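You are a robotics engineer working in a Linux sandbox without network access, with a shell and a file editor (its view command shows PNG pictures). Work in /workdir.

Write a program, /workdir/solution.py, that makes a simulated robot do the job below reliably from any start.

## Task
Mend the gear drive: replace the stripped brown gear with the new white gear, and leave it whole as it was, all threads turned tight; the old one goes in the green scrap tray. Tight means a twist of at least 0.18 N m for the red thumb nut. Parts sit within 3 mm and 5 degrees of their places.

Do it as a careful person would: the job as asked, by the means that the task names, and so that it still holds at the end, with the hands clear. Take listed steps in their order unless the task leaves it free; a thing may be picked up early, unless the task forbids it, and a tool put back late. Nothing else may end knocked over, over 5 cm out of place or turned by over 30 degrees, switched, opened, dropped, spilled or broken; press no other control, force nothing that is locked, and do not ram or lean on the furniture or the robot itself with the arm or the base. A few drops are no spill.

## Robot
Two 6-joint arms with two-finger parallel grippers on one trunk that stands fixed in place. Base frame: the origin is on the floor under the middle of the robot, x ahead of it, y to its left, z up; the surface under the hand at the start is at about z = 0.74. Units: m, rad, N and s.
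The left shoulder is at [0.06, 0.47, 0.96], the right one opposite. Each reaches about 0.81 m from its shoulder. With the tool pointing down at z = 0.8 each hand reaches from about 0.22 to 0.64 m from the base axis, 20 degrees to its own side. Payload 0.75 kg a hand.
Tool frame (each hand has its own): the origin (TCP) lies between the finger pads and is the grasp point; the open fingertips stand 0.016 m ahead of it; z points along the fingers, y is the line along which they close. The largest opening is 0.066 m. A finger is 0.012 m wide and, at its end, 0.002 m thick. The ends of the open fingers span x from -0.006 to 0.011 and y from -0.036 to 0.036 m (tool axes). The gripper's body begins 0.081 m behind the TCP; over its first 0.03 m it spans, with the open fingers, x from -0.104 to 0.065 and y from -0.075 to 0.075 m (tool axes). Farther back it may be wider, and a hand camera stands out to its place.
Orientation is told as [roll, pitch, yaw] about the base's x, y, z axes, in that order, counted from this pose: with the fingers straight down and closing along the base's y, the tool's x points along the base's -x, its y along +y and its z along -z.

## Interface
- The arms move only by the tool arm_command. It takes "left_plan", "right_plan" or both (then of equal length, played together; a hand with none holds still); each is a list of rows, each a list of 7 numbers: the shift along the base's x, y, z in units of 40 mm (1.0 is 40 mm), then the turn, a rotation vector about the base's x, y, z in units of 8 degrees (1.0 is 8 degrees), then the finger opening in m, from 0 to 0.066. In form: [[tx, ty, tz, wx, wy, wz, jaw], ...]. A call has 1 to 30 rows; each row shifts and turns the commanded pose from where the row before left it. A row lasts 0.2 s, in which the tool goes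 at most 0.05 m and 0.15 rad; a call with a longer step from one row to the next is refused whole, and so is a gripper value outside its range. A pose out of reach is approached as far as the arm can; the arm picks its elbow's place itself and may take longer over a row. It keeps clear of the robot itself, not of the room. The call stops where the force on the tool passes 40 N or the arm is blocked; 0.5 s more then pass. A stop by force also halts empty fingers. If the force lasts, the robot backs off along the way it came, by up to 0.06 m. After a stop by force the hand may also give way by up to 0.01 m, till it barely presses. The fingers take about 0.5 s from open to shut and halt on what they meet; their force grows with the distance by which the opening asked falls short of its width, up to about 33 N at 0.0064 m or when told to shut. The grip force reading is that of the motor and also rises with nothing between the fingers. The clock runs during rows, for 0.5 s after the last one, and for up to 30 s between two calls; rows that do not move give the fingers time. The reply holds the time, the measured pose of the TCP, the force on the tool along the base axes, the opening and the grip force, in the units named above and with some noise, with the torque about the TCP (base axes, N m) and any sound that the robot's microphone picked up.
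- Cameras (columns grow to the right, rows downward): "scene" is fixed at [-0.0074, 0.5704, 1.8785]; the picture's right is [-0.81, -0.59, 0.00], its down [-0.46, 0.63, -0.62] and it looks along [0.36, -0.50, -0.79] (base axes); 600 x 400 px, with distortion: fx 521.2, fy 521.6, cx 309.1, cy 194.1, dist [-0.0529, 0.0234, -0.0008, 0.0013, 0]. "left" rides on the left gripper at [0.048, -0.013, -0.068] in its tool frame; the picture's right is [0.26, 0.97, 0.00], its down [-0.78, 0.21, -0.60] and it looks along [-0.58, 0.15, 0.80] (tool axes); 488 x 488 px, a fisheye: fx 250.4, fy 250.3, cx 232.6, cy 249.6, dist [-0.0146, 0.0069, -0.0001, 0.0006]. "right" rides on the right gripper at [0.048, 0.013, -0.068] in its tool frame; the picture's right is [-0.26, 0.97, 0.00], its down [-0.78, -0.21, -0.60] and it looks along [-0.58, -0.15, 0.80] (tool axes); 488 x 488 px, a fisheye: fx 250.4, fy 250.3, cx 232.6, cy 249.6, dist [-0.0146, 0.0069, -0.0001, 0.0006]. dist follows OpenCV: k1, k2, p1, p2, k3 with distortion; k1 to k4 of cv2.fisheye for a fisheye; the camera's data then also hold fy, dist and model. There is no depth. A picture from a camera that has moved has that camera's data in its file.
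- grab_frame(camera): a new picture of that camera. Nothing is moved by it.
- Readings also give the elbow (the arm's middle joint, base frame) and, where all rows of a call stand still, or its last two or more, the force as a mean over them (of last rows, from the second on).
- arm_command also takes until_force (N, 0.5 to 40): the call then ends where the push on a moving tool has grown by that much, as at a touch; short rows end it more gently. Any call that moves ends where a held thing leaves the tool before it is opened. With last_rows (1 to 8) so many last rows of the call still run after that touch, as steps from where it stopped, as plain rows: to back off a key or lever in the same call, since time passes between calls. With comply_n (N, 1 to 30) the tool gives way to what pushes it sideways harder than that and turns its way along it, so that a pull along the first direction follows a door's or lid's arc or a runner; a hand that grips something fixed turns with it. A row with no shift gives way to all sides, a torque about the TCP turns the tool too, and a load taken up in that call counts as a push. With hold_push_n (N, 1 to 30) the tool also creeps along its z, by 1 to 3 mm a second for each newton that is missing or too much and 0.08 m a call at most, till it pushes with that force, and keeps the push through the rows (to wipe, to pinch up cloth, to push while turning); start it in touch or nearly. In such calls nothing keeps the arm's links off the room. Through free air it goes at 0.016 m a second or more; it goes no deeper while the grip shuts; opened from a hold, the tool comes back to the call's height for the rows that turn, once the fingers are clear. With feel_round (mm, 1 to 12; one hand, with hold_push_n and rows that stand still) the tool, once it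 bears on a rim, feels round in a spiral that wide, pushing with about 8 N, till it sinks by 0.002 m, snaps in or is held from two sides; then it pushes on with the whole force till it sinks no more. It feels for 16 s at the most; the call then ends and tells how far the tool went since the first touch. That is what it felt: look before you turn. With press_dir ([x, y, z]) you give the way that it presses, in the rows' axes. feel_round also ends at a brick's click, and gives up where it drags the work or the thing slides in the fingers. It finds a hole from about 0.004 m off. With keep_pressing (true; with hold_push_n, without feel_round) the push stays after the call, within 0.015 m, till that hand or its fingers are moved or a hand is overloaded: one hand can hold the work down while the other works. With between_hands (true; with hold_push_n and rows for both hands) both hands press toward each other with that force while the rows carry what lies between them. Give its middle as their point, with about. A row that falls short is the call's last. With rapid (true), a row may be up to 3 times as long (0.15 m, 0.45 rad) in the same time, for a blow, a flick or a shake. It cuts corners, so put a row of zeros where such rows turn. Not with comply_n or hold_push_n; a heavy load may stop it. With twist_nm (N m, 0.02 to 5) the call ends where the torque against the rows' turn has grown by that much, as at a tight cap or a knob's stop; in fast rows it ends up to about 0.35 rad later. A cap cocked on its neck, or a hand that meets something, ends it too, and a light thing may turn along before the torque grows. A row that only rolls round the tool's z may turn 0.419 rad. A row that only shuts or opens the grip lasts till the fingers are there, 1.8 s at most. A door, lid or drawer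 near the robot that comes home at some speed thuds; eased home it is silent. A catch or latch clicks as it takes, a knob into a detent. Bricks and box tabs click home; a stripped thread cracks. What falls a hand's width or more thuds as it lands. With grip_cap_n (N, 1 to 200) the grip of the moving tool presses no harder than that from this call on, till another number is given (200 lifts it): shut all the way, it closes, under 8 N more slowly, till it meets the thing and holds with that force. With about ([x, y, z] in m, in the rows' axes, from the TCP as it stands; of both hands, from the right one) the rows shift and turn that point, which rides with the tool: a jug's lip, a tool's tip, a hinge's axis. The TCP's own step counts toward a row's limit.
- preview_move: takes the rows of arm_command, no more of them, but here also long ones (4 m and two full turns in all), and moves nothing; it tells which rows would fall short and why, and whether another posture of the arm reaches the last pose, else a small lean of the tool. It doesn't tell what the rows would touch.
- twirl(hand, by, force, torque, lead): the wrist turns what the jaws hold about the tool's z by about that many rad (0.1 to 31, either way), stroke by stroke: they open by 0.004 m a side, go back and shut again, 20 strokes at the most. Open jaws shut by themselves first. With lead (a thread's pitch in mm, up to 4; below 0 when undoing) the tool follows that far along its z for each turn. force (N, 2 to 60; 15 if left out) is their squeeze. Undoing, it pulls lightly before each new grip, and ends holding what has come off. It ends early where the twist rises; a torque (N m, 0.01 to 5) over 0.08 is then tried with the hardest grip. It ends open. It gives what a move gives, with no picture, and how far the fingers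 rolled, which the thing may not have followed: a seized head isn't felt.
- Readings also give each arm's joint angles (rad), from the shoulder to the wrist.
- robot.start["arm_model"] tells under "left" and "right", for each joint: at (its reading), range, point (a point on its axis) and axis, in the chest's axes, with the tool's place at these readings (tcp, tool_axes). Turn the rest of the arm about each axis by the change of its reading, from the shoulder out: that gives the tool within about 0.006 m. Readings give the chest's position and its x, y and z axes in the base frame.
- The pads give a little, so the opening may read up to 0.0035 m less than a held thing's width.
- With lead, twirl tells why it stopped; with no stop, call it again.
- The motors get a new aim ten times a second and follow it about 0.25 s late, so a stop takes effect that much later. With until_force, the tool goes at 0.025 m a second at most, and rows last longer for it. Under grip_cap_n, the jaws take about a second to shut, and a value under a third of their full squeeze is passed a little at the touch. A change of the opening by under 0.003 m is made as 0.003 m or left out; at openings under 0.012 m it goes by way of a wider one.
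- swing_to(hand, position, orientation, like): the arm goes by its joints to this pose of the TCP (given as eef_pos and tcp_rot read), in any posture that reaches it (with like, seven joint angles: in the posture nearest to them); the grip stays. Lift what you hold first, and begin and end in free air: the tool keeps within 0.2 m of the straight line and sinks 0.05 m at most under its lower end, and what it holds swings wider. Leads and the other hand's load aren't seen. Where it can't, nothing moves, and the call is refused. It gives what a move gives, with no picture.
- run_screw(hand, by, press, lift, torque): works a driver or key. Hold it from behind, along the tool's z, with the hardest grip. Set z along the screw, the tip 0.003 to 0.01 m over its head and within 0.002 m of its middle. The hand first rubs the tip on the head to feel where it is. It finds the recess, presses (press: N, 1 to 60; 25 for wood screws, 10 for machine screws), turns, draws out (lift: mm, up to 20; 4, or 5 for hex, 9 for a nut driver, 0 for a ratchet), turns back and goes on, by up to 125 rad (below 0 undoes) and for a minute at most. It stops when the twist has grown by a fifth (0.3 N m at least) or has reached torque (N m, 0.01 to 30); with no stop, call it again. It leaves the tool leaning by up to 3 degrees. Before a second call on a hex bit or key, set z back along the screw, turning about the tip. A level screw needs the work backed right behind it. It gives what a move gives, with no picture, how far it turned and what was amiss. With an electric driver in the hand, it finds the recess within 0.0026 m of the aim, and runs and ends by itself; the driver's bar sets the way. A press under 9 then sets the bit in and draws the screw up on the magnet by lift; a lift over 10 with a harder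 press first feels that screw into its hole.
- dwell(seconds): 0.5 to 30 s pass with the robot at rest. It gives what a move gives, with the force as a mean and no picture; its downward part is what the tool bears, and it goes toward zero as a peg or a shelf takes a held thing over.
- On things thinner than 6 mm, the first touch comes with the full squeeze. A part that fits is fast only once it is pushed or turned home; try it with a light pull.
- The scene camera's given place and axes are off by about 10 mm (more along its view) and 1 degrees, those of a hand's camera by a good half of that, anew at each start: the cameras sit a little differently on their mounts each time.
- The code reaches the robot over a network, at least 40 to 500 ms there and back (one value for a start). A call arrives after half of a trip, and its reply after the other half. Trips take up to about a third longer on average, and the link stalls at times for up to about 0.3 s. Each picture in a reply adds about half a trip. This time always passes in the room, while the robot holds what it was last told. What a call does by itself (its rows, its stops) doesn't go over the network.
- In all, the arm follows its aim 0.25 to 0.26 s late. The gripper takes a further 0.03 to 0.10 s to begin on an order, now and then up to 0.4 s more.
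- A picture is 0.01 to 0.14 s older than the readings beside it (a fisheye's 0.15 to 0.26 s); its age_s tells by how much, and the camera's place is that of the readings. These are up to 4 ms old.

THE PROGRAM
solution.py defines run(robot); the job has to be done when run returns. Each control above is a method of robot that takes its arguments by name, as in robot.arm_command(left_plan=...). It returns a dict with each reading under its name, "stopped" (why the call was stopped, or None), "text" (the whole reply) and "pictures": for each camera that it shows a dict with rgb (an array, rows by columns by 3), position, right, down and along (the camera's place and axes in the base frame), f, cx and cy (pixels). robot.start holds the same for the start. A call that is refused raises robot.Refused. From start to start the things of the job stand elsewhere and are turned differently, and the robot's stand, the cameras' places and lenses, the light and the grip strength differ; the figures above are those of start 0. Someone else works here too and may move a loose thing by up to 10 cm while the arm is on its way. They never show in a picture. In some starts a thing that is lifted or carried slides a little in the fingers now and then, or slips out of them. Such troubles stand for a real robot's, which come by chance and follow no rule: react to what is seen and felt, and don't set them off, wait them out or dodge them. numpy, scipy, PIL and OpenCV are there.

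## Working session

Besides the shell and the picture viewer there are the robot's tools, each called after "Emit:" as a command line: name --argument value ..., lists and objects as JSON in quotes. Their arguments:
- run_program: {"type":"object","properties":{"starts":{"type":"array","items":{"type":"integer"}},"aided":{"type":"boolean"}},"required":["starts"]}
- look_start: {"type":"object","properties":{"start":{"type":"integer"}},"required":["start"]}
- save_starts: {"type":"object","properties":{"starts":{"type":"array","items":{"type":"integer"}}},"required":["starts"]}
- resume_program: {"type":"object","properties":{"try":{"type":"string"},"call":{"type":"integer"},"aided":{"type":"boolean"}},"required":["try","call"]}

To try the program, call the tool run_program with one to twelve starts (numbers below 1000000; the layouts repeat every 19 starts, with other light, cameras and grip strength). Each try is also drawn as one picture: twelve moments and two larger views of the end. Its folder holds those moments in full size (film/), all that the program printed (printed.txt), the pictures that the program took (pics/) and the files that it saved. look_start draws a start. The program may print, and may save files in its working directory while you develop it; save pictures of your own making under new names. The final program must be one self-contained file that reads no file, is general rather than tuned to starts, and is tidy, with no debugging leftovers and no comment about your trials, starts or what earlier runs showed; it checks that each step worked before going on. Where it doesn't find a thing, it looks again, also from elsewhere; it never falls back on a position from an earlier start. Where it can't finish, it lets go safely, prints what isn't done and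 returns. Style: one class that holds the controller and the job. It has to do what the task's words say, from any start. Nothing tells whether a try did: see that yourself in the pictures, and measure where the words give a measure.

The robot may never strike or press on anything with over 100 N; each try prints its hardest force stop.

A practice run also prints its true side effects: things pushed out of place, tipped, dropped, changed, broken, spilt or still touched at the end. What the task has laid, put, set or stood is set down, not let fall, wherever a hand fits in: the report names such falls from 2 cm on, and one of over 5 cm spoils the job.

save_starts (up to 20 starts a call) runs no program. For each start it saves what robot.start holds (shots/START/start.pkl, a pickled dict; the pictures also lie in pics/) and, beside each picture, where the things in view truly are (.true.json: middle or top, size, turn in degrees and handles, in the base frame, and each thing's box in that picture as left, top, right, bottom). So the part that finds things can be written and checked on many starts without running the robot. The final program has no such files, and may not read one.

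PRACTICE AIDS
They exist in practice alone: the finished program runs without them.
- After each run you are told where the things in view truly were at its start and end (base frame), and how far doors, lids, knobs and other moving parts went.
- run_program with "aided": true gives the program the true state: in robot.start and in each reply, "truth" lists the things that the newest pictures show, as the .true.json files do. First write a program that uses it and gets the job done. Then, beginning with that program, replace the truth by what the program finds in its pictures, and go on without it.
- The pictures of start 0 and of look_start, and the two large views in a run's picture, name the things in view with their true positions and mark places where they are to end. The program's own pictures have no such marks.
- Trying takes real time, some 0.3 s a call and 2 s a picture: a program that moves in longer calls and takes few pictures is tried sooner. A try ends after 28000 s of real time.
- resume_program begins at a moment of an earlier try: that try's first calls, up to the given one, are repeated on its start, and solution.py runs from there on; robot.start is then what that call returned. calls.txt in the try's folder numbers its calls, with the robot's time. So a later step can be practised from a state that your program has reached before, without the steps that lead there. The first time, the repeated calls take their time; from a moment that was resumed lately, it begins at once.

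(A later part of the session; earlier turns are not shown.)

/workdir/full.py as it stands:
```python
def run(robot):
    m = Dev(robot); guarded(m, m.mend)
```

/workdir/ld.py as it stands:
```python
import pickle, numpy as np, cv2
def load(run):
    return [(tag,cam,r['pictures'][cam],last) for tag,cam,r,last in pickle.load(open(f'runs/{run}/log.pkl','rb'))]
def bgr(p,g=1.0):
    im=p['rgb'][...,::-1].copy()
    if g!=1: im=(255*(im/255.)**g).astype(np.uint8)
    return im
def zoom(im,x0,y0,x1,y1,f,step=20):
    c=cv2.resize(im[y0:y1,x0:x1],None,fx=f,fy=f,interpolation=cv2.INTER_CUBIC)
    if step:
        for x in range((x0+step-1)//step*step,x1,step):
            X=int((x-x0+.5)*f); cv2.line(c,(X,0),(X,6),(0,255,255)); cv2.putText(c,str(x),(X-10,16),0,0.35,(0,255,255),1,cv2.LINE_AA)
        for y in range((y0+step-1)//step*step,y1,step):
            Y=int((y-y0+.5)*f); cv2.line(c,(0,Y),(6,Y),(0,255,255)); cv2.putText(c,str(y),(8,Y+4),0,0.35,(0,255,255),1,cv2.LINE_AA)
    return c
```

View /workdir/v/a.png

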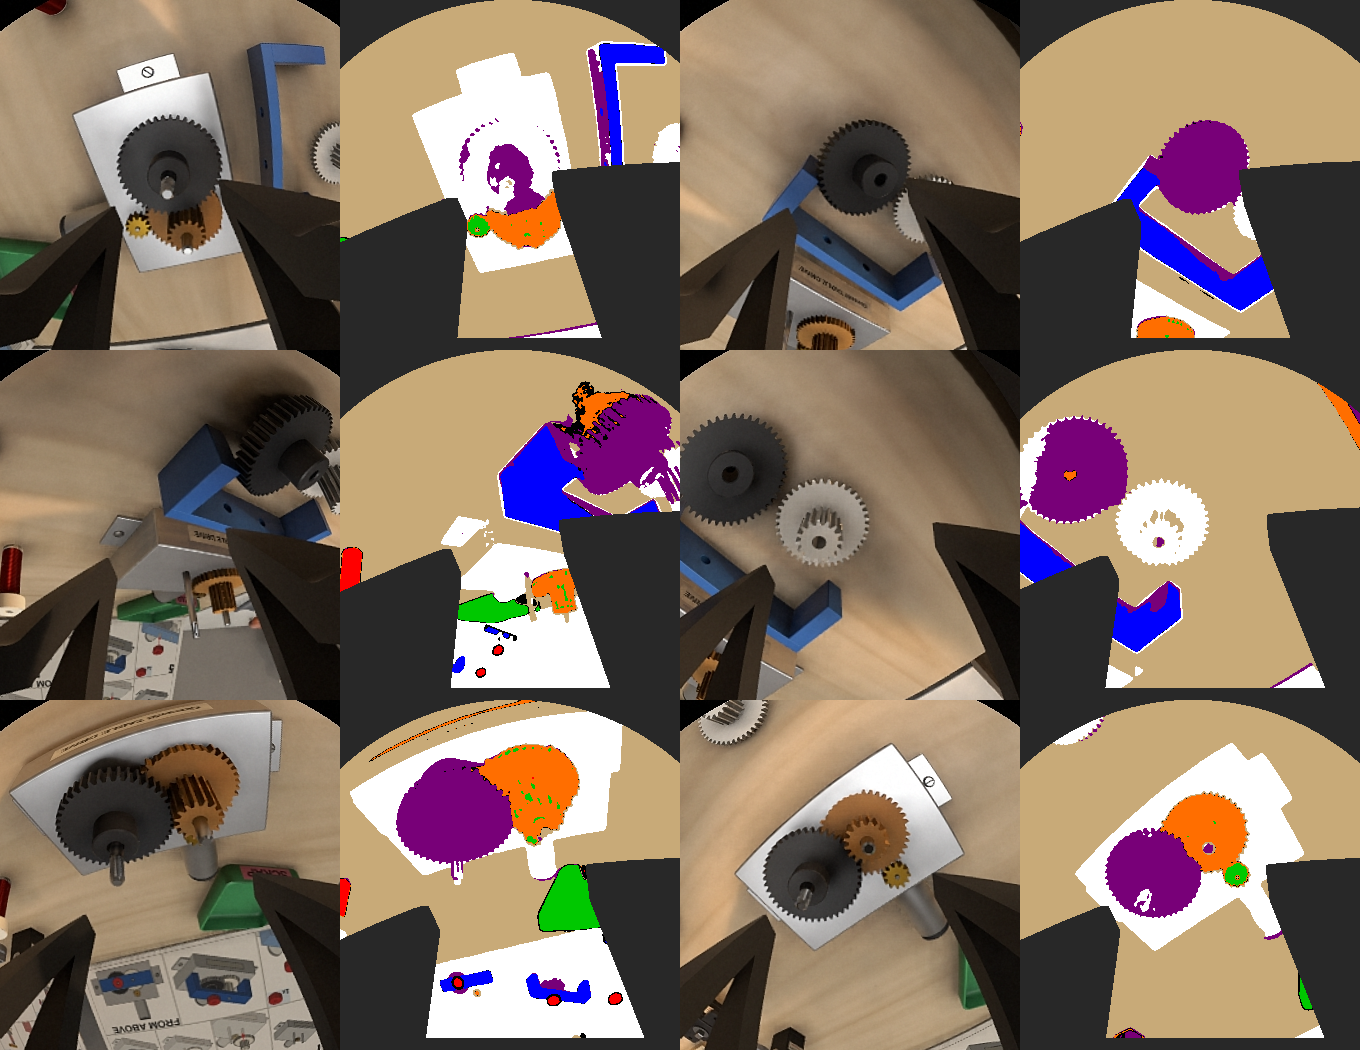

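```bash
cd /workdir && wc -l core.py dev.py off.py full.py && sed -n 1,420p core.py
```

```text
 1430 core.py
   79 dev.py
   32 off.py
    2 full.py
 1543 total
"""Mends the gear drive: swaps the stripped brown gear for the new white one.

The hand cameras are matched to edge models of the drive and its parts. That places the parts and also
calibrates the arms. Each part is then taken where it belongs by one look, pick, put and check loop.
"""
from collections import namedtuple
from itertools import product

import cv2
import numpy as np
from scipy import ndimage
from scipy.spatial import ConvexHull
from scipy.spatial.transform import Rotation

# ---------------------------------------------------------------- poses


def length(vector):
    return float(np.linalg.norm(vector))


def turn(vector):
    return cv2.Rodrigues(np.asarray(vector, float))[0]


def turn_vector(matrix):
    return Rotation.from_matrix(matrix).as_rotvec()


def frame(position=(0, 0, 0), rotation=np.eye(3)):
    pose = np.eye(4)
    pose[:3, :3], pose[:3, 3] = rotation, position
    return pose


def upright(x, y, z, yaw=0.0):
    return frame((x, y, z), turn((0, 0, yaw)))


def inverse(pose):
    return frame(-pose[:3, :3].T @ pose[:3, 3], pose[:3, :3].T)


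def apply(pose, points):
    return np.asarray(points) @ pose[:3, :3].T + pose[:3, 3]


def raised(pose, height):
    return frame(pose[:3, 3] + [0, 0, height], pose[:3, :3])


def tilt_of(pose):
    return np.arccos(np.clip(pose[2, 2], -1, 1))


def nudge(twist):
    return frame(twist[:3], turn(twist[3:]))


def twist_of(pose):
    return np.r_[pose[:3, 3], turn_vector(pose[:3, :3])]


def difference(goal, pose):
    """Shift and turn, in the outer frame's axes, that take pose to goal."""
    return np.r_[goal[:3, 3] - pose[:3, 3], turn_vector(goal[:3, :3] @ pose[:3, :3].T)]


def moved(pose, step):
    return frame(pose[:3, 3] + step[:3], turn(step[3:]) @ pose[:3, :3])


def pointing(yaw, lean=0.0):
    """The tool's axes when it faces along yaw and its fingers lean forward by that much."""
    return turn((0, 0, yaw)) @ turn((0, -lean, 0)) @ np.diag([-1.0, 1.0, -1.0])


def doubt_of(pose, spread, pivot=None):
    """The covariance of a pose's own twist, from its spread in the outer frame's axes about a pivot."""
    carry = np.eye(6)
    if pivot is not None:
        carry[:3, 3:] = np.cross(np.eye(3), pose[:3, 3] - pivot).T
    root = np.kron(np.eye(2), pose[:3, :3].T) @ carry * spread
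    return root @ root.T


# ---------------------------------------------------------------- shapes
Solid = namedtuple("Solid", "corners planes cloud")
Pinch = namedtuple("Pinch", "point axis width depth")


def solid(corners, spacing=0.0025):
    """A convex body: its corners, its bounding planes and points spread over its skin."""
    corners = np.array(corners, float)
    hull, skin = ConvexHull(corners), []
    for a, b, c in corners[hull.simplices]:
        count = int(max(length(b - a), length(c - a), length(c - b)) / spacing) + 2
        shares = np.mgrid[0:1:count * 1j, 0:1:count * 1j].reshape(2, -1).T
        skin.append(a + shares[shares.sum(1) < 1.0001] @ [b - a, c - a])
    skin = np.vstack(skin)
    sparse = np.unique(np.rint(skin / spacing), axis=0, return_index=True)[1]
    return Solid(corners, np.unique(hull.equations.round(6), axis=0), np.vstack([corners, skin[sparse]]))


def box(x0, x1, y0, y1, z0, z1, spacing=0.0025):
    return solid(list(product((x0, x1), (y0, y1), (z0, z1))), spacing)


def drum(radius, z0, z1, x=0.0, y=0.0):
    return solid(np.vstack([circle(radius, z, 24, x, y)[:, :3] for z in (z0, z1)]))


def line(start, end, count):
    """Edge samples: rows of a point, the edge's direction there and half the height of its teeth."""
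    start, along = np.array(start, float), np.subtract(end, start)
    share = (np.arange(count)[:, None] + 0.5) / count
    return np.c_[start + share * along, np.tile(along / length(along), (count, 1)), np.zeros(count)]


def rectangle(x0, x1, y0, y1, z, across, along):
    corners = [(x0, y0, z), (x1, y0, z), (x1, y1, z), (x0, y1, z)]
    return np.vstack([line(corners[i], corners[(i + 1) % 4], along if i % 2 else across) for i in range(4)])


def circle(radius, z, count, x=0.0, y=0.0, teeth=0.0):
    angle = np.arange(count) * 2 * np.pi / count
    cos, sin, zero = np.cos(angle), np.sin(angle), np.zeros(count)
    return np.c_[x + radius * cos, y + radius * sin, z + zero, -sin, cos, zero, teeth + zero]


def rims(drums):
    """The edges of a stack of drums with a bore through it."""
    return np.vstack([circle(radius, z, int(12 + 1200 * radius), teeth=teeth) for radius, *ends, teeth in drums
                      for z in ends] + [circle(BORE, z, 16) for z in (0, drums[-1][2])])


def behind(body, eye, points, margin):
    """Which points the solid, grown by margin, hides from the eye."""
    normals, offsets = body.planes[:, :3], body.planes[:, 3] - margin
    at_point, at_eye = points @ normals.T + offsets, normals @ eye + offsets
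    crossing = at_point / (at_point - at_eye + 1e-12)
    enters = np.where(at_point > 0, np.where(at_eye > 0, 2, crossing), 0).max(1)
    leaves = np.where((at_eye > 0) & (at_point <= 0), crossing, 1).min(1)
    return enters < leaves


def sample(image, pixels):
    pixels = pixels.astype(np.float32)
    return cv2.remap(image, pixels[..., 0], pixels[..., 1], cv2.INTER_LINEAR, borderMode=cv2.BORDER_REPLICATE)


def fill_hull(image, pixels):
    cv2.fillConvexPoly(image, cv2.convexHull(np.rint(np.clip(pixels, -2000, 2000) * 8).astype(np.int32)), 1, shift=3)


# ---------------------------------------------------------------- the robot
HANDS = ("left", "right")
JOINTS = [0, 1, 3, 4, 5, 6]
OPEN = 0.066
JAW_ROOM = 0.016
PAD_X = 0.0035
REACH = 0.599
ROLL_LIMIT = 2.9
LEANS = (0, 0.1, -0.1, 0.2, -0.2, 0.35, -0.35, 0.5, -0.5, 0.62, -0.62, 0.75, -0.75)
JOINT_PLAY = np.array([0.0045, 0.0135, 0.008, 0.003, 0.002, 0.004])
JOINT_SAG = np.array([0.0, -0.022, -0.009, 0.0, 0.0, 0.0])
JOINT_DOUBT = np.array([0.025, 0.012, 0.015, 0.06, 0.035, 0.06])
MOUNT_DOUBT = np.array([0.005, 0.004, 0.006, 0.007, 0.007, 0.007])
VIEW_NOISE = np.diag(np.array([0.0003] * 3 + [0.002] * 3) ** 2)
FINGER_EDGES = np.vstack([line((-0.0013, -0.0001, 0.015), (0.0095, 0.0, 0.0152), 7)[1:-1],
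                          line((-0.0247, 0.0063, -0.05), (-0.0013, -0.0001, 0.015), 24)[:-1],
                          line((0.0086, 0.0024, 0.0141), (0.0155, 0.0169, -0.02), 18)])
FINGER = solid([(0.0097, 0, 0.0152), (-0.0013, 0, 0.015), (0.0097, 0.002, 0.0152), (-0.0247, 0.0063, -0.05),
                (0.0155, 0.018, -0.02), (0.02, 0.03, -0.04), (0.029, 0.006, -0.045), (0.029, 0.04, -0.045),
                (-0.03, 0.04, -0.07), (-0.03, 0.01, -0.08), (0.02, 0.04, -0.08)], 0.004)
GRIPPER_BODY = box(-0.11, 0.075, -0.08, 0.08, -0.13, -0.076, 0.008)
CAMERA_BODY = box(-0.025, 0.025, -0.025, 0.025, -0.03, 0.004, 0.006)

# ---------------------------------------------------------------- the things
TABLE_Z = 0.74
BASE_HEIGHT = 0.03
SHAFT_Y = 0.0187
BORE = 0.0033
TEETH = 0.0014
PITCH = 0.001
THREAD_TURNS = 6
TIGHT = 0.18
TRAY_FLOOR = 0.004
CELL = 0.0025
MAP_CORNER, MAP_SHAPE = np.array([0.1, -0.6]), (320, 480)
CLUTTER_HEIGHT = 0.06
NAMES = {"nut": "red thumb nut", "bridge": "blue bridge", "black": "black gear", "brown": "brown gear",
         "white": "white gear", "tray": "green scrap tray"}
SEATS = {"nut": (0, -SHAFT_Y, 0.0437), "bridge": (0, 0, 0), "black": (0, -SHAFT_Y, 0),
         "brown": (0, SHAFT_Y, 0), "white": (0, SHAFT_Y, 0)}
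CLUSTER = [(0.025, 0, 0.007, TEETH), (0.01, 0.007, 0.033, TEETH)]
DRUMS = {"nut": [(0.009, 0, 0.004, 0), (0.0126, 0.004, 0.0163, 0)], "brown": CLUSTER, "white": CLUSTER,
         "black": [(0.01, 0, 0.012, 0), (0.0275, 0.012, 0.022, TEETH), (0.01, 0.022, 0.035, 0)]}
SOLIDS = {
    "base": [box(-0.035, 0.0483, -0.0648, 0.0648, -0.03, 0), box(-0.0195, 0.0192, -0.0845, 0.0845, -0.03, -0.0267),
             box(0.0483, 0.103, 0.006, 0.031, -0.028, -0.003), drum(0.0075, 0, 0.01, 0.0325, SHAFT_Y),
             drum(0.003, 0, 0.045, y=SHAFT_Y), drum(0.003, 0, 0.055, y=-SHAFT_Y)],
    "bridge": [box(-0.0149, 0.0149, -0.064, 0.064, 0.0367, 0.0437)]
    + [box(-0.0149, 0.0149, s * 0.0525, s * 0.064, 0, 0.0437) for s in (1, -1)],
    "tray": [box(-0.0455, 0.0455, -0.0505, 0.0505, 0, TRAY_FLOOR)]
    + [box(s * 0.0445, s * 0.0475, -0.049, 0.049, 0, 0.024) for s in (1, -1)]
    + [box(-0.044, 0.044, s * 0.0495, s * 0.0525, 0, 0.024) for s in (1, -1)],
    **{part: [drum(*size[:3]) for size in drums] for part, drums in DRUMS.items()},
}
CLOUDS = {name: np.vstack([body.cloud for body in bodies]) for name, bodies in SOLIDS.items()}
MIDDLES = {name: (cloud.min(0) + cloud.max(0)) / 2 for name, cloud in CLOUDS.items()}
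RADII = {name: np.linalg.norm(cloud - MIDDLES[name], axis=1).max() for name, cloud in CLOUDS.items()}
EDGES = {
    "base": np.vstack([rectangle(-0.035, 0.0483, -0.0648, 0.0648, 0, 18, 28)] + [
        line(a, b, n) for s in (1, -1) for a, b, n in (
            ((-0.0195, s * 0.065, -0.0267), (-0.0195, s * 0.0845, -0.0267), 4),
            ((0.0192, s * 0.065, -0.0267), (0.0192, s * 0.0845, -0.0267), 4),
            ((-0.0195, s * 0.0845, -0.0267), (0.0192, s * 0.0845, -0.0267), 7))]),
    "bridge": np.vstack([rectangle(-0.0149, 0.0149, -0.064, 0.064, 0.0437, 7, 28)]
                        + [circle(0.0035, z, 10, y=y) for y in (SHAFT_Y, -SHAFT_Y) for z in (0.0367, 0.0437)]
                        + [line((x, -0.0525, 0.0367), (x, 0.0525, 0.0367), 20) for x in (-0.0149, 0.0149)]
                        + [line((x, s * y, 0), (x, s * y, z), 6) for x in (-0.0149, 0.0149) for s in (1, -1)
                           for y, z in ((0.064, 0.0437), (0.0525, 0.0367))]
                        + [rectangle(-0.0149, 0.0149, s * 0.0525, s * 0.064, 0, 5, 2) for s in (1, -1)]),
    "tray": np.vstack([line((s * 0.0475, -0.044, z), (s * 0.0475, 0.044, z), 16) for s in (1, -1) for z in (0, 0.024)]
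                      + [line((-0.039, s * 0.0525, z), (0.039, s * 0.0525, z), 16) for s in (1, -1)
                         for z in (0, 0.024)]),
    **{part: rims(drums) for part, drums in DRUMS.items()},
}
# Where the pads take a part: a point of it, the line of closing (None: any across its axis), the width
# there and how far ahead of the TCP the point lies. Only a part's first pinch is exact enough to fit it.
HUB = [Pinch((0, 0, 0.02), None, 0.019, 0.01)]
PINCHES = {"nut": [Pinch((0, 0, 0.0095), None, 0.0245, 0.01)], "black": [Pinch((0, 0, 0.031), None, 0.02, 0.01)],
           "brown": HUB, "white": HUB,
           "bridge": [Pinch((0, 0, 0.04), 0, 0.03, 0.004)]
           + [Pinch((0, y, 0.02), 1, 0.0115, 0.006) for y in (0.0583, -0.0583)]}
# How far a pose may be off: metres along, and radians about, the axes of the base or (in hand) of the tool.
RESTING = np.array([0.003, 0.003, 0.0012, 0.015, 0.015, 0.05])
ANYHOW = np.array([0.0015] * 3 + [0.06] * 3)
IN_HAND = np.array([0.0025, 0.0005, 0.0025, 0.012, 0.08, 0.012])

STEPS = (("nut", "table"), ("bridge", "table"), ("black", "table"), ("brown", "tray"),
         ("white", "seat"), ("black", "seat"), ("bridge", "seat"), ("nut", "seat"))


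class Mishap(Exception):
    """Something went wrong that a new attempt may put right."""


class Unfinished(Exception):
    """A step of the job could not be done."""


class GearMender:
    def __init__(self, robot):
        self.robot = robot
        self.reply = robot.start
        self.arm = {hand: self.arm_model(hand) for hand in HANDS}
        self.jaw = {hand: OPEN for hand in HANDS}
        self.lag = {hand: np.zeros(6) for hand in HANDS}
        self.told_mount = {hand: inverse(self.read_pose(hand)) @ self.told_camera(robot.start["pictures"][hand])
                           for hand in HANDS}
        # Unknowns: for each hand six joint offsets and six mount errors, then the drive's x, y, z and yaw.
        self.prior = np.r_[np.zeros(26), TABLE_Z + BASE_HEIGHT, 0.0]
        self.prior_weight = np.diag(np.r_[JOINT_DOUBT, MOUNT_DOUBT, JOINT_DOUBT, MOUNT_DOUBT,
                                          0.04, 0.04, 0.002, 0.2] ** -2.0)
        self.state = self.prior.copy()
        self.covariance = np.linalg.inv(self.prior_weight)
        self.sightings = []
        self.calibrated = set()
        self.resting = set()
        self.hand = None
        self.held = self.grip = self.pinch = None
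        self.seated = {"nut", "bridge", "black", "brown"}
        self.nut_rise = 0.0
        self.loose = {}
        self.last_seen = {}
        self.bare = np.zeros(MAP_SHAPE, bool)
        self.covered = np.zeros(MAP_SHAPE, bool)

    # ------------------------------------------------------------ kinematics
    def arm_model(self, hand):
        model, chest = self.reply["arm_model"][hand], np.array(self.reply["chest position"])
        axes, points = np.array(model["axis"])[JOINTS], np.array(model["point"])[JOINTS] + chest
        tool = frame(model["tcp"] + chest, Rotation.from_matrix(np.array(model["tool_axes"]).T).as_matrix())
        return {"at": np.array(model["at"])[JOINTS], "points": points, "range": np.array(model["range"])[JOINTS],
                "axes": axes / np.linalg.norm(axes, axis=1)[:, None], "tool": tool,
                "shoulder": points[1], "wrist": apply(inverse(tool), points[4])}

    def forward(self, hand, joints):
        """The tool's pose at these joint angles, and its Jacobian."""
        arm, pose, axes, points = self.arm[hand], np.eye(4), [], []
        for axis, point, angle in zip(arm["axes"], arm["points"], joints - arm["at"]):
            axes.append(pose[:3, :3] @ axis)
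            points.append(apply(pose, point))
            rotation = turn(axis * angle)
            pose = pose @ frame(point - rotation @ point, rotation)
        pose = pose @ arm["tool"]
        return pose, np.vstack([np.cross(axes, pose[:3, 3] - points).T, np.transpose(axes)])

    def solve(self, hand, goal, joints):
        """Joint angles near the given ones for this pose, and how far they miss it."""
        for _ in range(20):
            pose, jacobian = self.forward(hand, joints)
            error = difference(goal, pose)
            if np.abs(error).max() < 1e-6:
                break
            step = np.linalg.solve(jacobian.T @ jacobian + 1e-6 * np.eye(6), jacobian.T @ error)
            joints = joints + step * min(1, 0.5 / np.abs(step).max())
        return joints, np.abs(error).max()

    def stretch(self, hand, pose):
        """How far the wrist is from the shoulder when the tool has this pose."""
        return length(apply(pose, self.arm[hand]["wrist"]) - self.arm[hand]["shoulder"])

    def bearing(self, hand, point):
        away = np.subtract(point[:2], self.arm[hand]["shoulder"][:2])
        return np.arctan2(away[1], away[0])

    def nearest_hand(self, point):
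        return min(HANDS, key=lambda hand: length(point[:2] - self.arm[hand]["shoulder"][:2]))

    def posture(self, hand, pose):
        """The joint angles for this pose, elbow up and wrist bent; None where the arm can't take it."""
        if self.stretch(hand, pose) > REACH:
            return None
        arm = self.arm[hand]
        swing = self.bearing(hand, apply(pose, arm["wrist"])) - self.bearing(hand, arm["points"][4])
        joints = np.array([arm["at"][0] + swing * arm["axes"][0, 2], 0.6, 1.3, 0, 1.2, 0])
        seed, jacobian = self.forward(hand, joints)
        relative = seed[:3, :3].T @ pose[:3, :3]
        joints[5] = np.arctan2(relative[1, 0] - relative[0, 1], relative[0, 0] + relative[1, 1]) * (
            jacobian[3:, 5] @ seed[:3, 2])
        joints, miss = self.solve(hand, pose, joints)
        joints[5] = (joints[5] + np.pi) % (2 * np.pi) - np.pi
        low, high = arm["range"].T
        fine = miss < 1e-4 and joints[4] > 0.4 and abs(joints[3]) < 1.5
        return joints if fine and (joints > low + 0.1).all() and (joints < high - 0.1).all() else None

    def strain(self, hand, pose):
        """A measure of how awkward this pose is for the arm."""
        joints = self.posture(hand, pose)
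        if joints is None:
            return np.inf
        return max(0, self.stretch(hand, pose) - 0.565) * 30 + 0.06 * abs(joints[5]) + 0.1 * abs(joints[3])

    def within_reach(self, hand, pose):
        """The pose, leaned away from the shoulder as far as its reach needs."""
        bearing = self.bearing(hand, pose[:3, 3])
        lean = 0.02 * np.array([0, 0, 0, np.sin(bearing), -np.cos(bearing), 0])
        for _ in range(50):
            if self.stretch(hand, pose) < REACH - 0.002:
                break
            pose = moved(pose, lean)
        return pose

    def read_pose(self, hand):
        rotation = Rotation.from_euler("xyz", self.reply[hand + "_tcp_rot"]).as_matrix()
        return frame(self.reply[hand + "_eef_pos"], rotation @ pointing(0))

    def read_joints(self, hand, pose=None):
        rough = np.array(self.reply[hand + "_joint angles"])[JOINTS]
        return self.solve(hand, self.read_pose(hand) if pose is None else pose, rough)[0]

    def offsets(self, hand):
        return self.state[12 * HANDS.index(hand):][:6]

    def mount(self, hand):
        return moved(self.told_mount[hand], self.state[12 * HANDS.index(hand) + 6:][:6])

    def tool(self, view=None):
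        """Where the working hand's tool truly is, or where a view's tool was."""
        hand, joints = (view["hand"], view["joints"]) if view else (self.hand, self.read_joints(self.hand))
        return self.forward(hand, joints + self.offsets(hand))[0]

    # ------------------------------------------------------------ where things are
    def drive(self):
        return upright(*self.state[24:])

    def table(self):
        return self.state[26] - BASE_HEIGHT

    def seat(self, part):
        return raised(self.drive() @ frame(SEATS[part]), self.nut_rise if part == "nut" else 0)

    def things(self):
        """The pose of each thing that is known and not in hand."""
        return {"base": self.drive(), **{part: self.seat(part) for part in sorted(self.seated)}, **self.loose}

    def forget(self, part):
        if part in self.things():
            self.last_seen[part] = self.things()[part][:3, 3]
        self.seated.discard(part)
        self.loose.pop(part, None)

    @staticmethod
    def cells(points):
        index = np.clip(np.rint((points[..., :2] - MAP_CORNER) / CELL).astype(int), 0, np.subtract(MAP_SHAPE, 1))
        return index[..., 0], index[..., 1]

    def heights(self, without=None):
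        """A map of how high the table, the known things and all other clutter stand."""
        clutter = ndimage.binary_opening(self.covered & ~self.bare, np.ones((4, 4)))
        heights = self.table() + CLUTTER_HEIGHT * clutter
        for name, pose in self.things().items():
            if name != without:
                cloud = apply(pose, CLOUDS[name])
                np.maximum.at(heights, self.cells(cloud), cloud[:, 2])
        return ndimage.grey_dilation(heights, size=(3, 3))

    def gripper_cloud(self, hand, opening):
        finger = FINGER.cloud + [0, opening / 2, 0]
        return np.vstack([finger, finger * [1, -1, 1], GRIPPER_BODY.cloud, apply(self.mount(hand), CAMERA_BODY.cloud)])

    def moving_cloud(self):
        """Points of the gripper and of what it holds, in the tool's frame."""
        if not self.held:
            return self.gripper_cloud(self.hand, self.jaw[self.hand])
        return np.vstack([self.gripper_cloud(self.hand, self.pinch.width), apply(self.grip, CLOUDS[self.held])])
```

```bash
cd /workdir && cat dev.py off.py full.py t7.py marks.sh lay.py
```

```text
import pickle, os, sys, time, copy, traceback
np.set_printoptions(precision=4, suppress=True, linewidth=170)
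K = np.array([1e3, 1e3, 1e3, 57.3, 57.3, 57.3])
class Dev(GearMender):
    draw = True
    def note(self, what, view, pose, edges, share, before=None):
        self.count = getattr(self, 'count', 0) + 1
        d = '' if before is None else (twist_of(inverse(before) @ pose) * K).round(1)
        print(f'    fit {self.count} v{view.get("n")} {what} n={len(edges)} share={share:.2f} {d}')
        if self.draw:
            im = cv2.resize(view['rgb'][..., ::-1], None, fx=2, fy=2, interpolation=cv2.INTER_CUBIC)
            for u in self.project(view, apply(pose, edges[:, :3])):
                cv2.circle(im, (int((2 * u[0] + .5) * 8), int((2 * u[1] + .5) * 8)), 8, (0, 255, 0), -1, cv2.LINE_AA, 3)
            os.makedirs('fits', exist_ok=True); cv2.imwrite(f'fits/{self.count:03d}_{what}.jpg', im)
    def tell(self, part, pose, overlap, share, merit):
        print(f'   = {part} mid {apply(pose, MIDDLES[part]).round(4)} tilt {np.degrees(tilt_of(pose)):.0f} iou {overlap:.2f} share {share:.2f}', '' if merit is None else f'merit {merit:.2f}', self.true(part))
    def true(self, part):
        for t in self.reply.get('truth', []):
            if NAMES[part].split()[0] in t['name'] and NAMES[part].split()[-1] in t['name'] and 'centre' in t and 'blue tray' not in t['name']: return f"T {t['centre']} {t['yaw']} {t['tilt']}"
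        return ''
    def look(self):
        r = self.robot.grab_frame(camera=self.hand)
        if 'truth' in r: self.reply = dict(self.reply, truth=r['truth'])
        v = self.view_of(self.hand, r['pictures'][self.hand])
        self.views = getattr(self, 'views', []); v['n'] = len(self.views)
        self.views.append(({k: x for k, x in v.items() if k != 'image'}, self.snapshot(False)))
        return v
    def snapshot(self, full=True):
        keys = [k for k in self.__dict__ if k not in ('robot', 'views', 'reply') and (full or k != 'sightings')]
        d = copy.deepcopy({k: self.__dict__[k] for k in keys})
        d['reply'] = {k: x for k, x in self.reply.items() if k not in ('pictures', 'text')}
        d['pinch'] = None if self.pinch is None else tuple(self.pinch)
        d['bare'] = np.packbits(self.bare); d['covered'] = np.packbits(self.covered)
        return d
    def mark(self, name):
        pickle.dump(self.snapshot(), open(f'mark_{name}.pkl', 'wb')); print('MARK', name, 't', self.reply['time_s'])
    def dump(self):
        pickle.dump(getattr(self, 'views', []), open('views.pkl', 'wb'))
    @classmethod
    def restore(cls, robot, path):
        s = cls.__new__(cls); s.__dict__.update(pickle.load(open(path, 'rb')) if isinstance(path, str) else path); s.robot = robot
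        if robot is not None: s.reply = robot.start
        if s.pinch is not None: s.pinch = next((p for ps in PINCHES.values() for p in ps if tuple(p) == s.pinch), Pinch(*s.pinch))
        s.bare, s.covered = (np.unpackbits(a).reshape(MAP_SHAPE).astype(bool) for a in (s.bare, s.covered))
        return s
    def show(self, tag='', goal=None):
        r = self.reply; T = self.tool(); h = self.hand
        e = '' if goal is None else 'err ' + str((difference(goal, T) * K).round(1))
        print('  ', tag, 't', r['time_s'], h, (apply(inverse(self.drive()), T[:3, 3]) * 1e3).round(1), e, 'F', r[h + '_force'], 'Mz', r[h + '_moment'][2], 'g', r[h + '_grip_width'], r[h + '_finger_force'])
    def said(self):
        known = ('time_s', 'left_', 'right_', 'chest', 'left joints', 'right joints')
        print('   said:', [l for l in self.reply['text'].split('\n') if not l.startswith(known)])
    def call(self, control, **arguments):
        try: return super().call(control, **arguments)
        finally:
            s = self.reply.get('stopped')
            if s: print('   STOP t', self.reply['time_s'], s[:110])
    def set_jaw(self, opening):
        before = self.jaw[self.hand]; w = super().set_jaw(opening)
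        if before != opening and (opening == 0 or before == 0): self.show('shut' if opening == 0 else 'open')
        return w
    def plan(self, part, where):
        t = time.process_time(); p = super().plan(part, where)
        print(f'  plan {part}->{where} {time.process_time()-t:.1f}s', p and (p[0], p[1].point, 'z', p[2][:3, 2].round(2), 'y', p[2][:3, 1].round(2), round(self.stretch(p[0], p[2]), 3)))
        return p
    def aim(self, where):
        t = super().aim(where); P = t @ self.grip
        print(f'  aim {where}', P[:3, 3].round(4), 'tilt %.0f' % np.degrees(tilt_of(P)), 'z', t[:3, 2].round(2), 'grip', (apply(self.grip, self.pinch.point) * 1e3).round(1), 'pitch %.1f' % np.degrees(np.arctan2(-self.grip[0, 2], -self.grip[2, 2])))
        return t
    def bring(self, part, where):
        print('==', part, where); self.mark(f'{part}_{where}'); super().bring(part, where)
    def unscrew(self):
        self.mark('unscrew'); return super().unscrew()
    def screw_down(self):
        self.mark('screw'); return super().screw_down()
def guarded(m, job):
    try: job()
    except Exception: traceback.print_exc(file=sys.stdout)
    finally: m.dump(); m.mark('end')
"""offline helpers"""
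import pickle, numpy as np, cv2, os
exec(open('/workdir/core.py').read()); exec(open('/workdir/dev.py').read())
from plot import grid
from ld import bgr, zoom
Dev.draw=False
def load(run):
    out=[]
    for i,(v,s) in enumerate(pickle.load(open(f'/workdir/runs/{run}/views.pkl','rb'))):
        v=dict(v); v['image']=cv2.GaussianBlur(v['rgb'].astype(np.float32),(0,0),0.6); v['n']=i
        if 'bare' not in s:   # old format
            z=np.packbits(np.zeros(MAP_SHAPE,bool)); s.update(bare=z,covered=z,pinch=None,held=None,grip=None,hand=v['hand'],nut_rise=0.0,last_seen={},calibrated={v['hand']},resting=set())
            for a in s['arm'].values(): a.update(shoulder=a['points'][1],wrist=apply(inverse(a['tool']),a['points'][4]))
        m=Dev.restore(None,s); m.sightings=[]
        out.append((m,v))
    return out
def overlay(m,v,pose,edges,box,f=4,g=0.7,col=(0,255,0)):
    im=zoom(bgr(v,g),*box,f,step=0)
    for u in m.project(v,apply(pose,edges[:,:3])):
        cv2.circle(im,(int(((u[0]-box[0]+.5)*f-.5)*8),int(((u[1]-box[1]+.5)*f-.5)*8)),8,col,-1,cv2.LINE_AA,3)
    return im
def shown(m,v,part,P):
    E=m.outline(part,P); return E[m.visible(v,apply(P,E[:,:3]),{**m.in_camera(v),part:P})]
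def around(m,v,p,r):
    u=m.project(v,np.asarray(p)[None])[0].round().astype(int); u=np.clip(u,r,487-r); return [u[0]-r,u[1]-r,u[0]+r,u[1]+r]
PAL={'table':(120,170,200),'nut':(0,0,255),'bridge':(255,0,0),'tray':(0,200,0),'brown':(0,110,255),'black':(120,0,120),'white':(255,255,255)}
def classes(m,v):
    im=np.zeros_like(v['rgb']); im[m.blind(v)]=40
    for k,c in PAL.items(): im[m.colours(v)[k]]=c
    return im
class Fake:
    def __init__(s,start): s.start=start
def run(robot):
    m = Dev(robot); guarded(m, m.mend)
from off import *
import time
ims=[]
for run,ix in (('010_start4',(0,7,9,25)),('009_start4',(7,10))):
    V=load(run)
    for i in ix:
        m,v=V[i]; t=time.time(); c=classes(m,v); print(time.time()-t)
        ims+=[bgr(v)[:350,60:400],c[:350,60:400]]
grid(ims,4,'v/a.png')
#!/bin/bash
# prints the call number for each mark of a run
r=${1:-$(ls runs | tail -1)}
grep '^MARK' runs/$r/printed.txt | while read a n b t; do echo "$r $n t=$t call $(awk -v t=$t '$2<=t+0.001{c=$1} END{print c}' runs/$r/calls.txt)"; done
import json,glob,numpy as np
def things(s):
    out={}
    for f in sorted(glob.glob(f'/workdir/shots/{s}/pics/*.true.json')):
        d=json.load(open(f))
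        for t in d['things']:
            if 'centre' in t: out[(t['name'],tuple(t['centre']))]=t
    return list(out.values())
if __name__=='__main__':
  for s in range(19):
    T={t['name']:t for t in things(s)}
    d=lambda p:'L%.3f R%.3f'%(np.hypot(p[0]-.06,p[1]-.47),np.hypot(p[0]-.06,p[1]+.47))
    N={'centre':[np.nan]*3,'yaw':0}; w,t,b=T.get('new white gear',N)['centre'],T.get('green scrap tray',N),T.get('blue bridge',N)['centre']
    print(s,'yb',b[1],'brown',d((b[0],b[1]+.019)),'| white',w[:2],d(w),'| tray',t['centre'][:2],t['yaw'],d(t['centre']))
```

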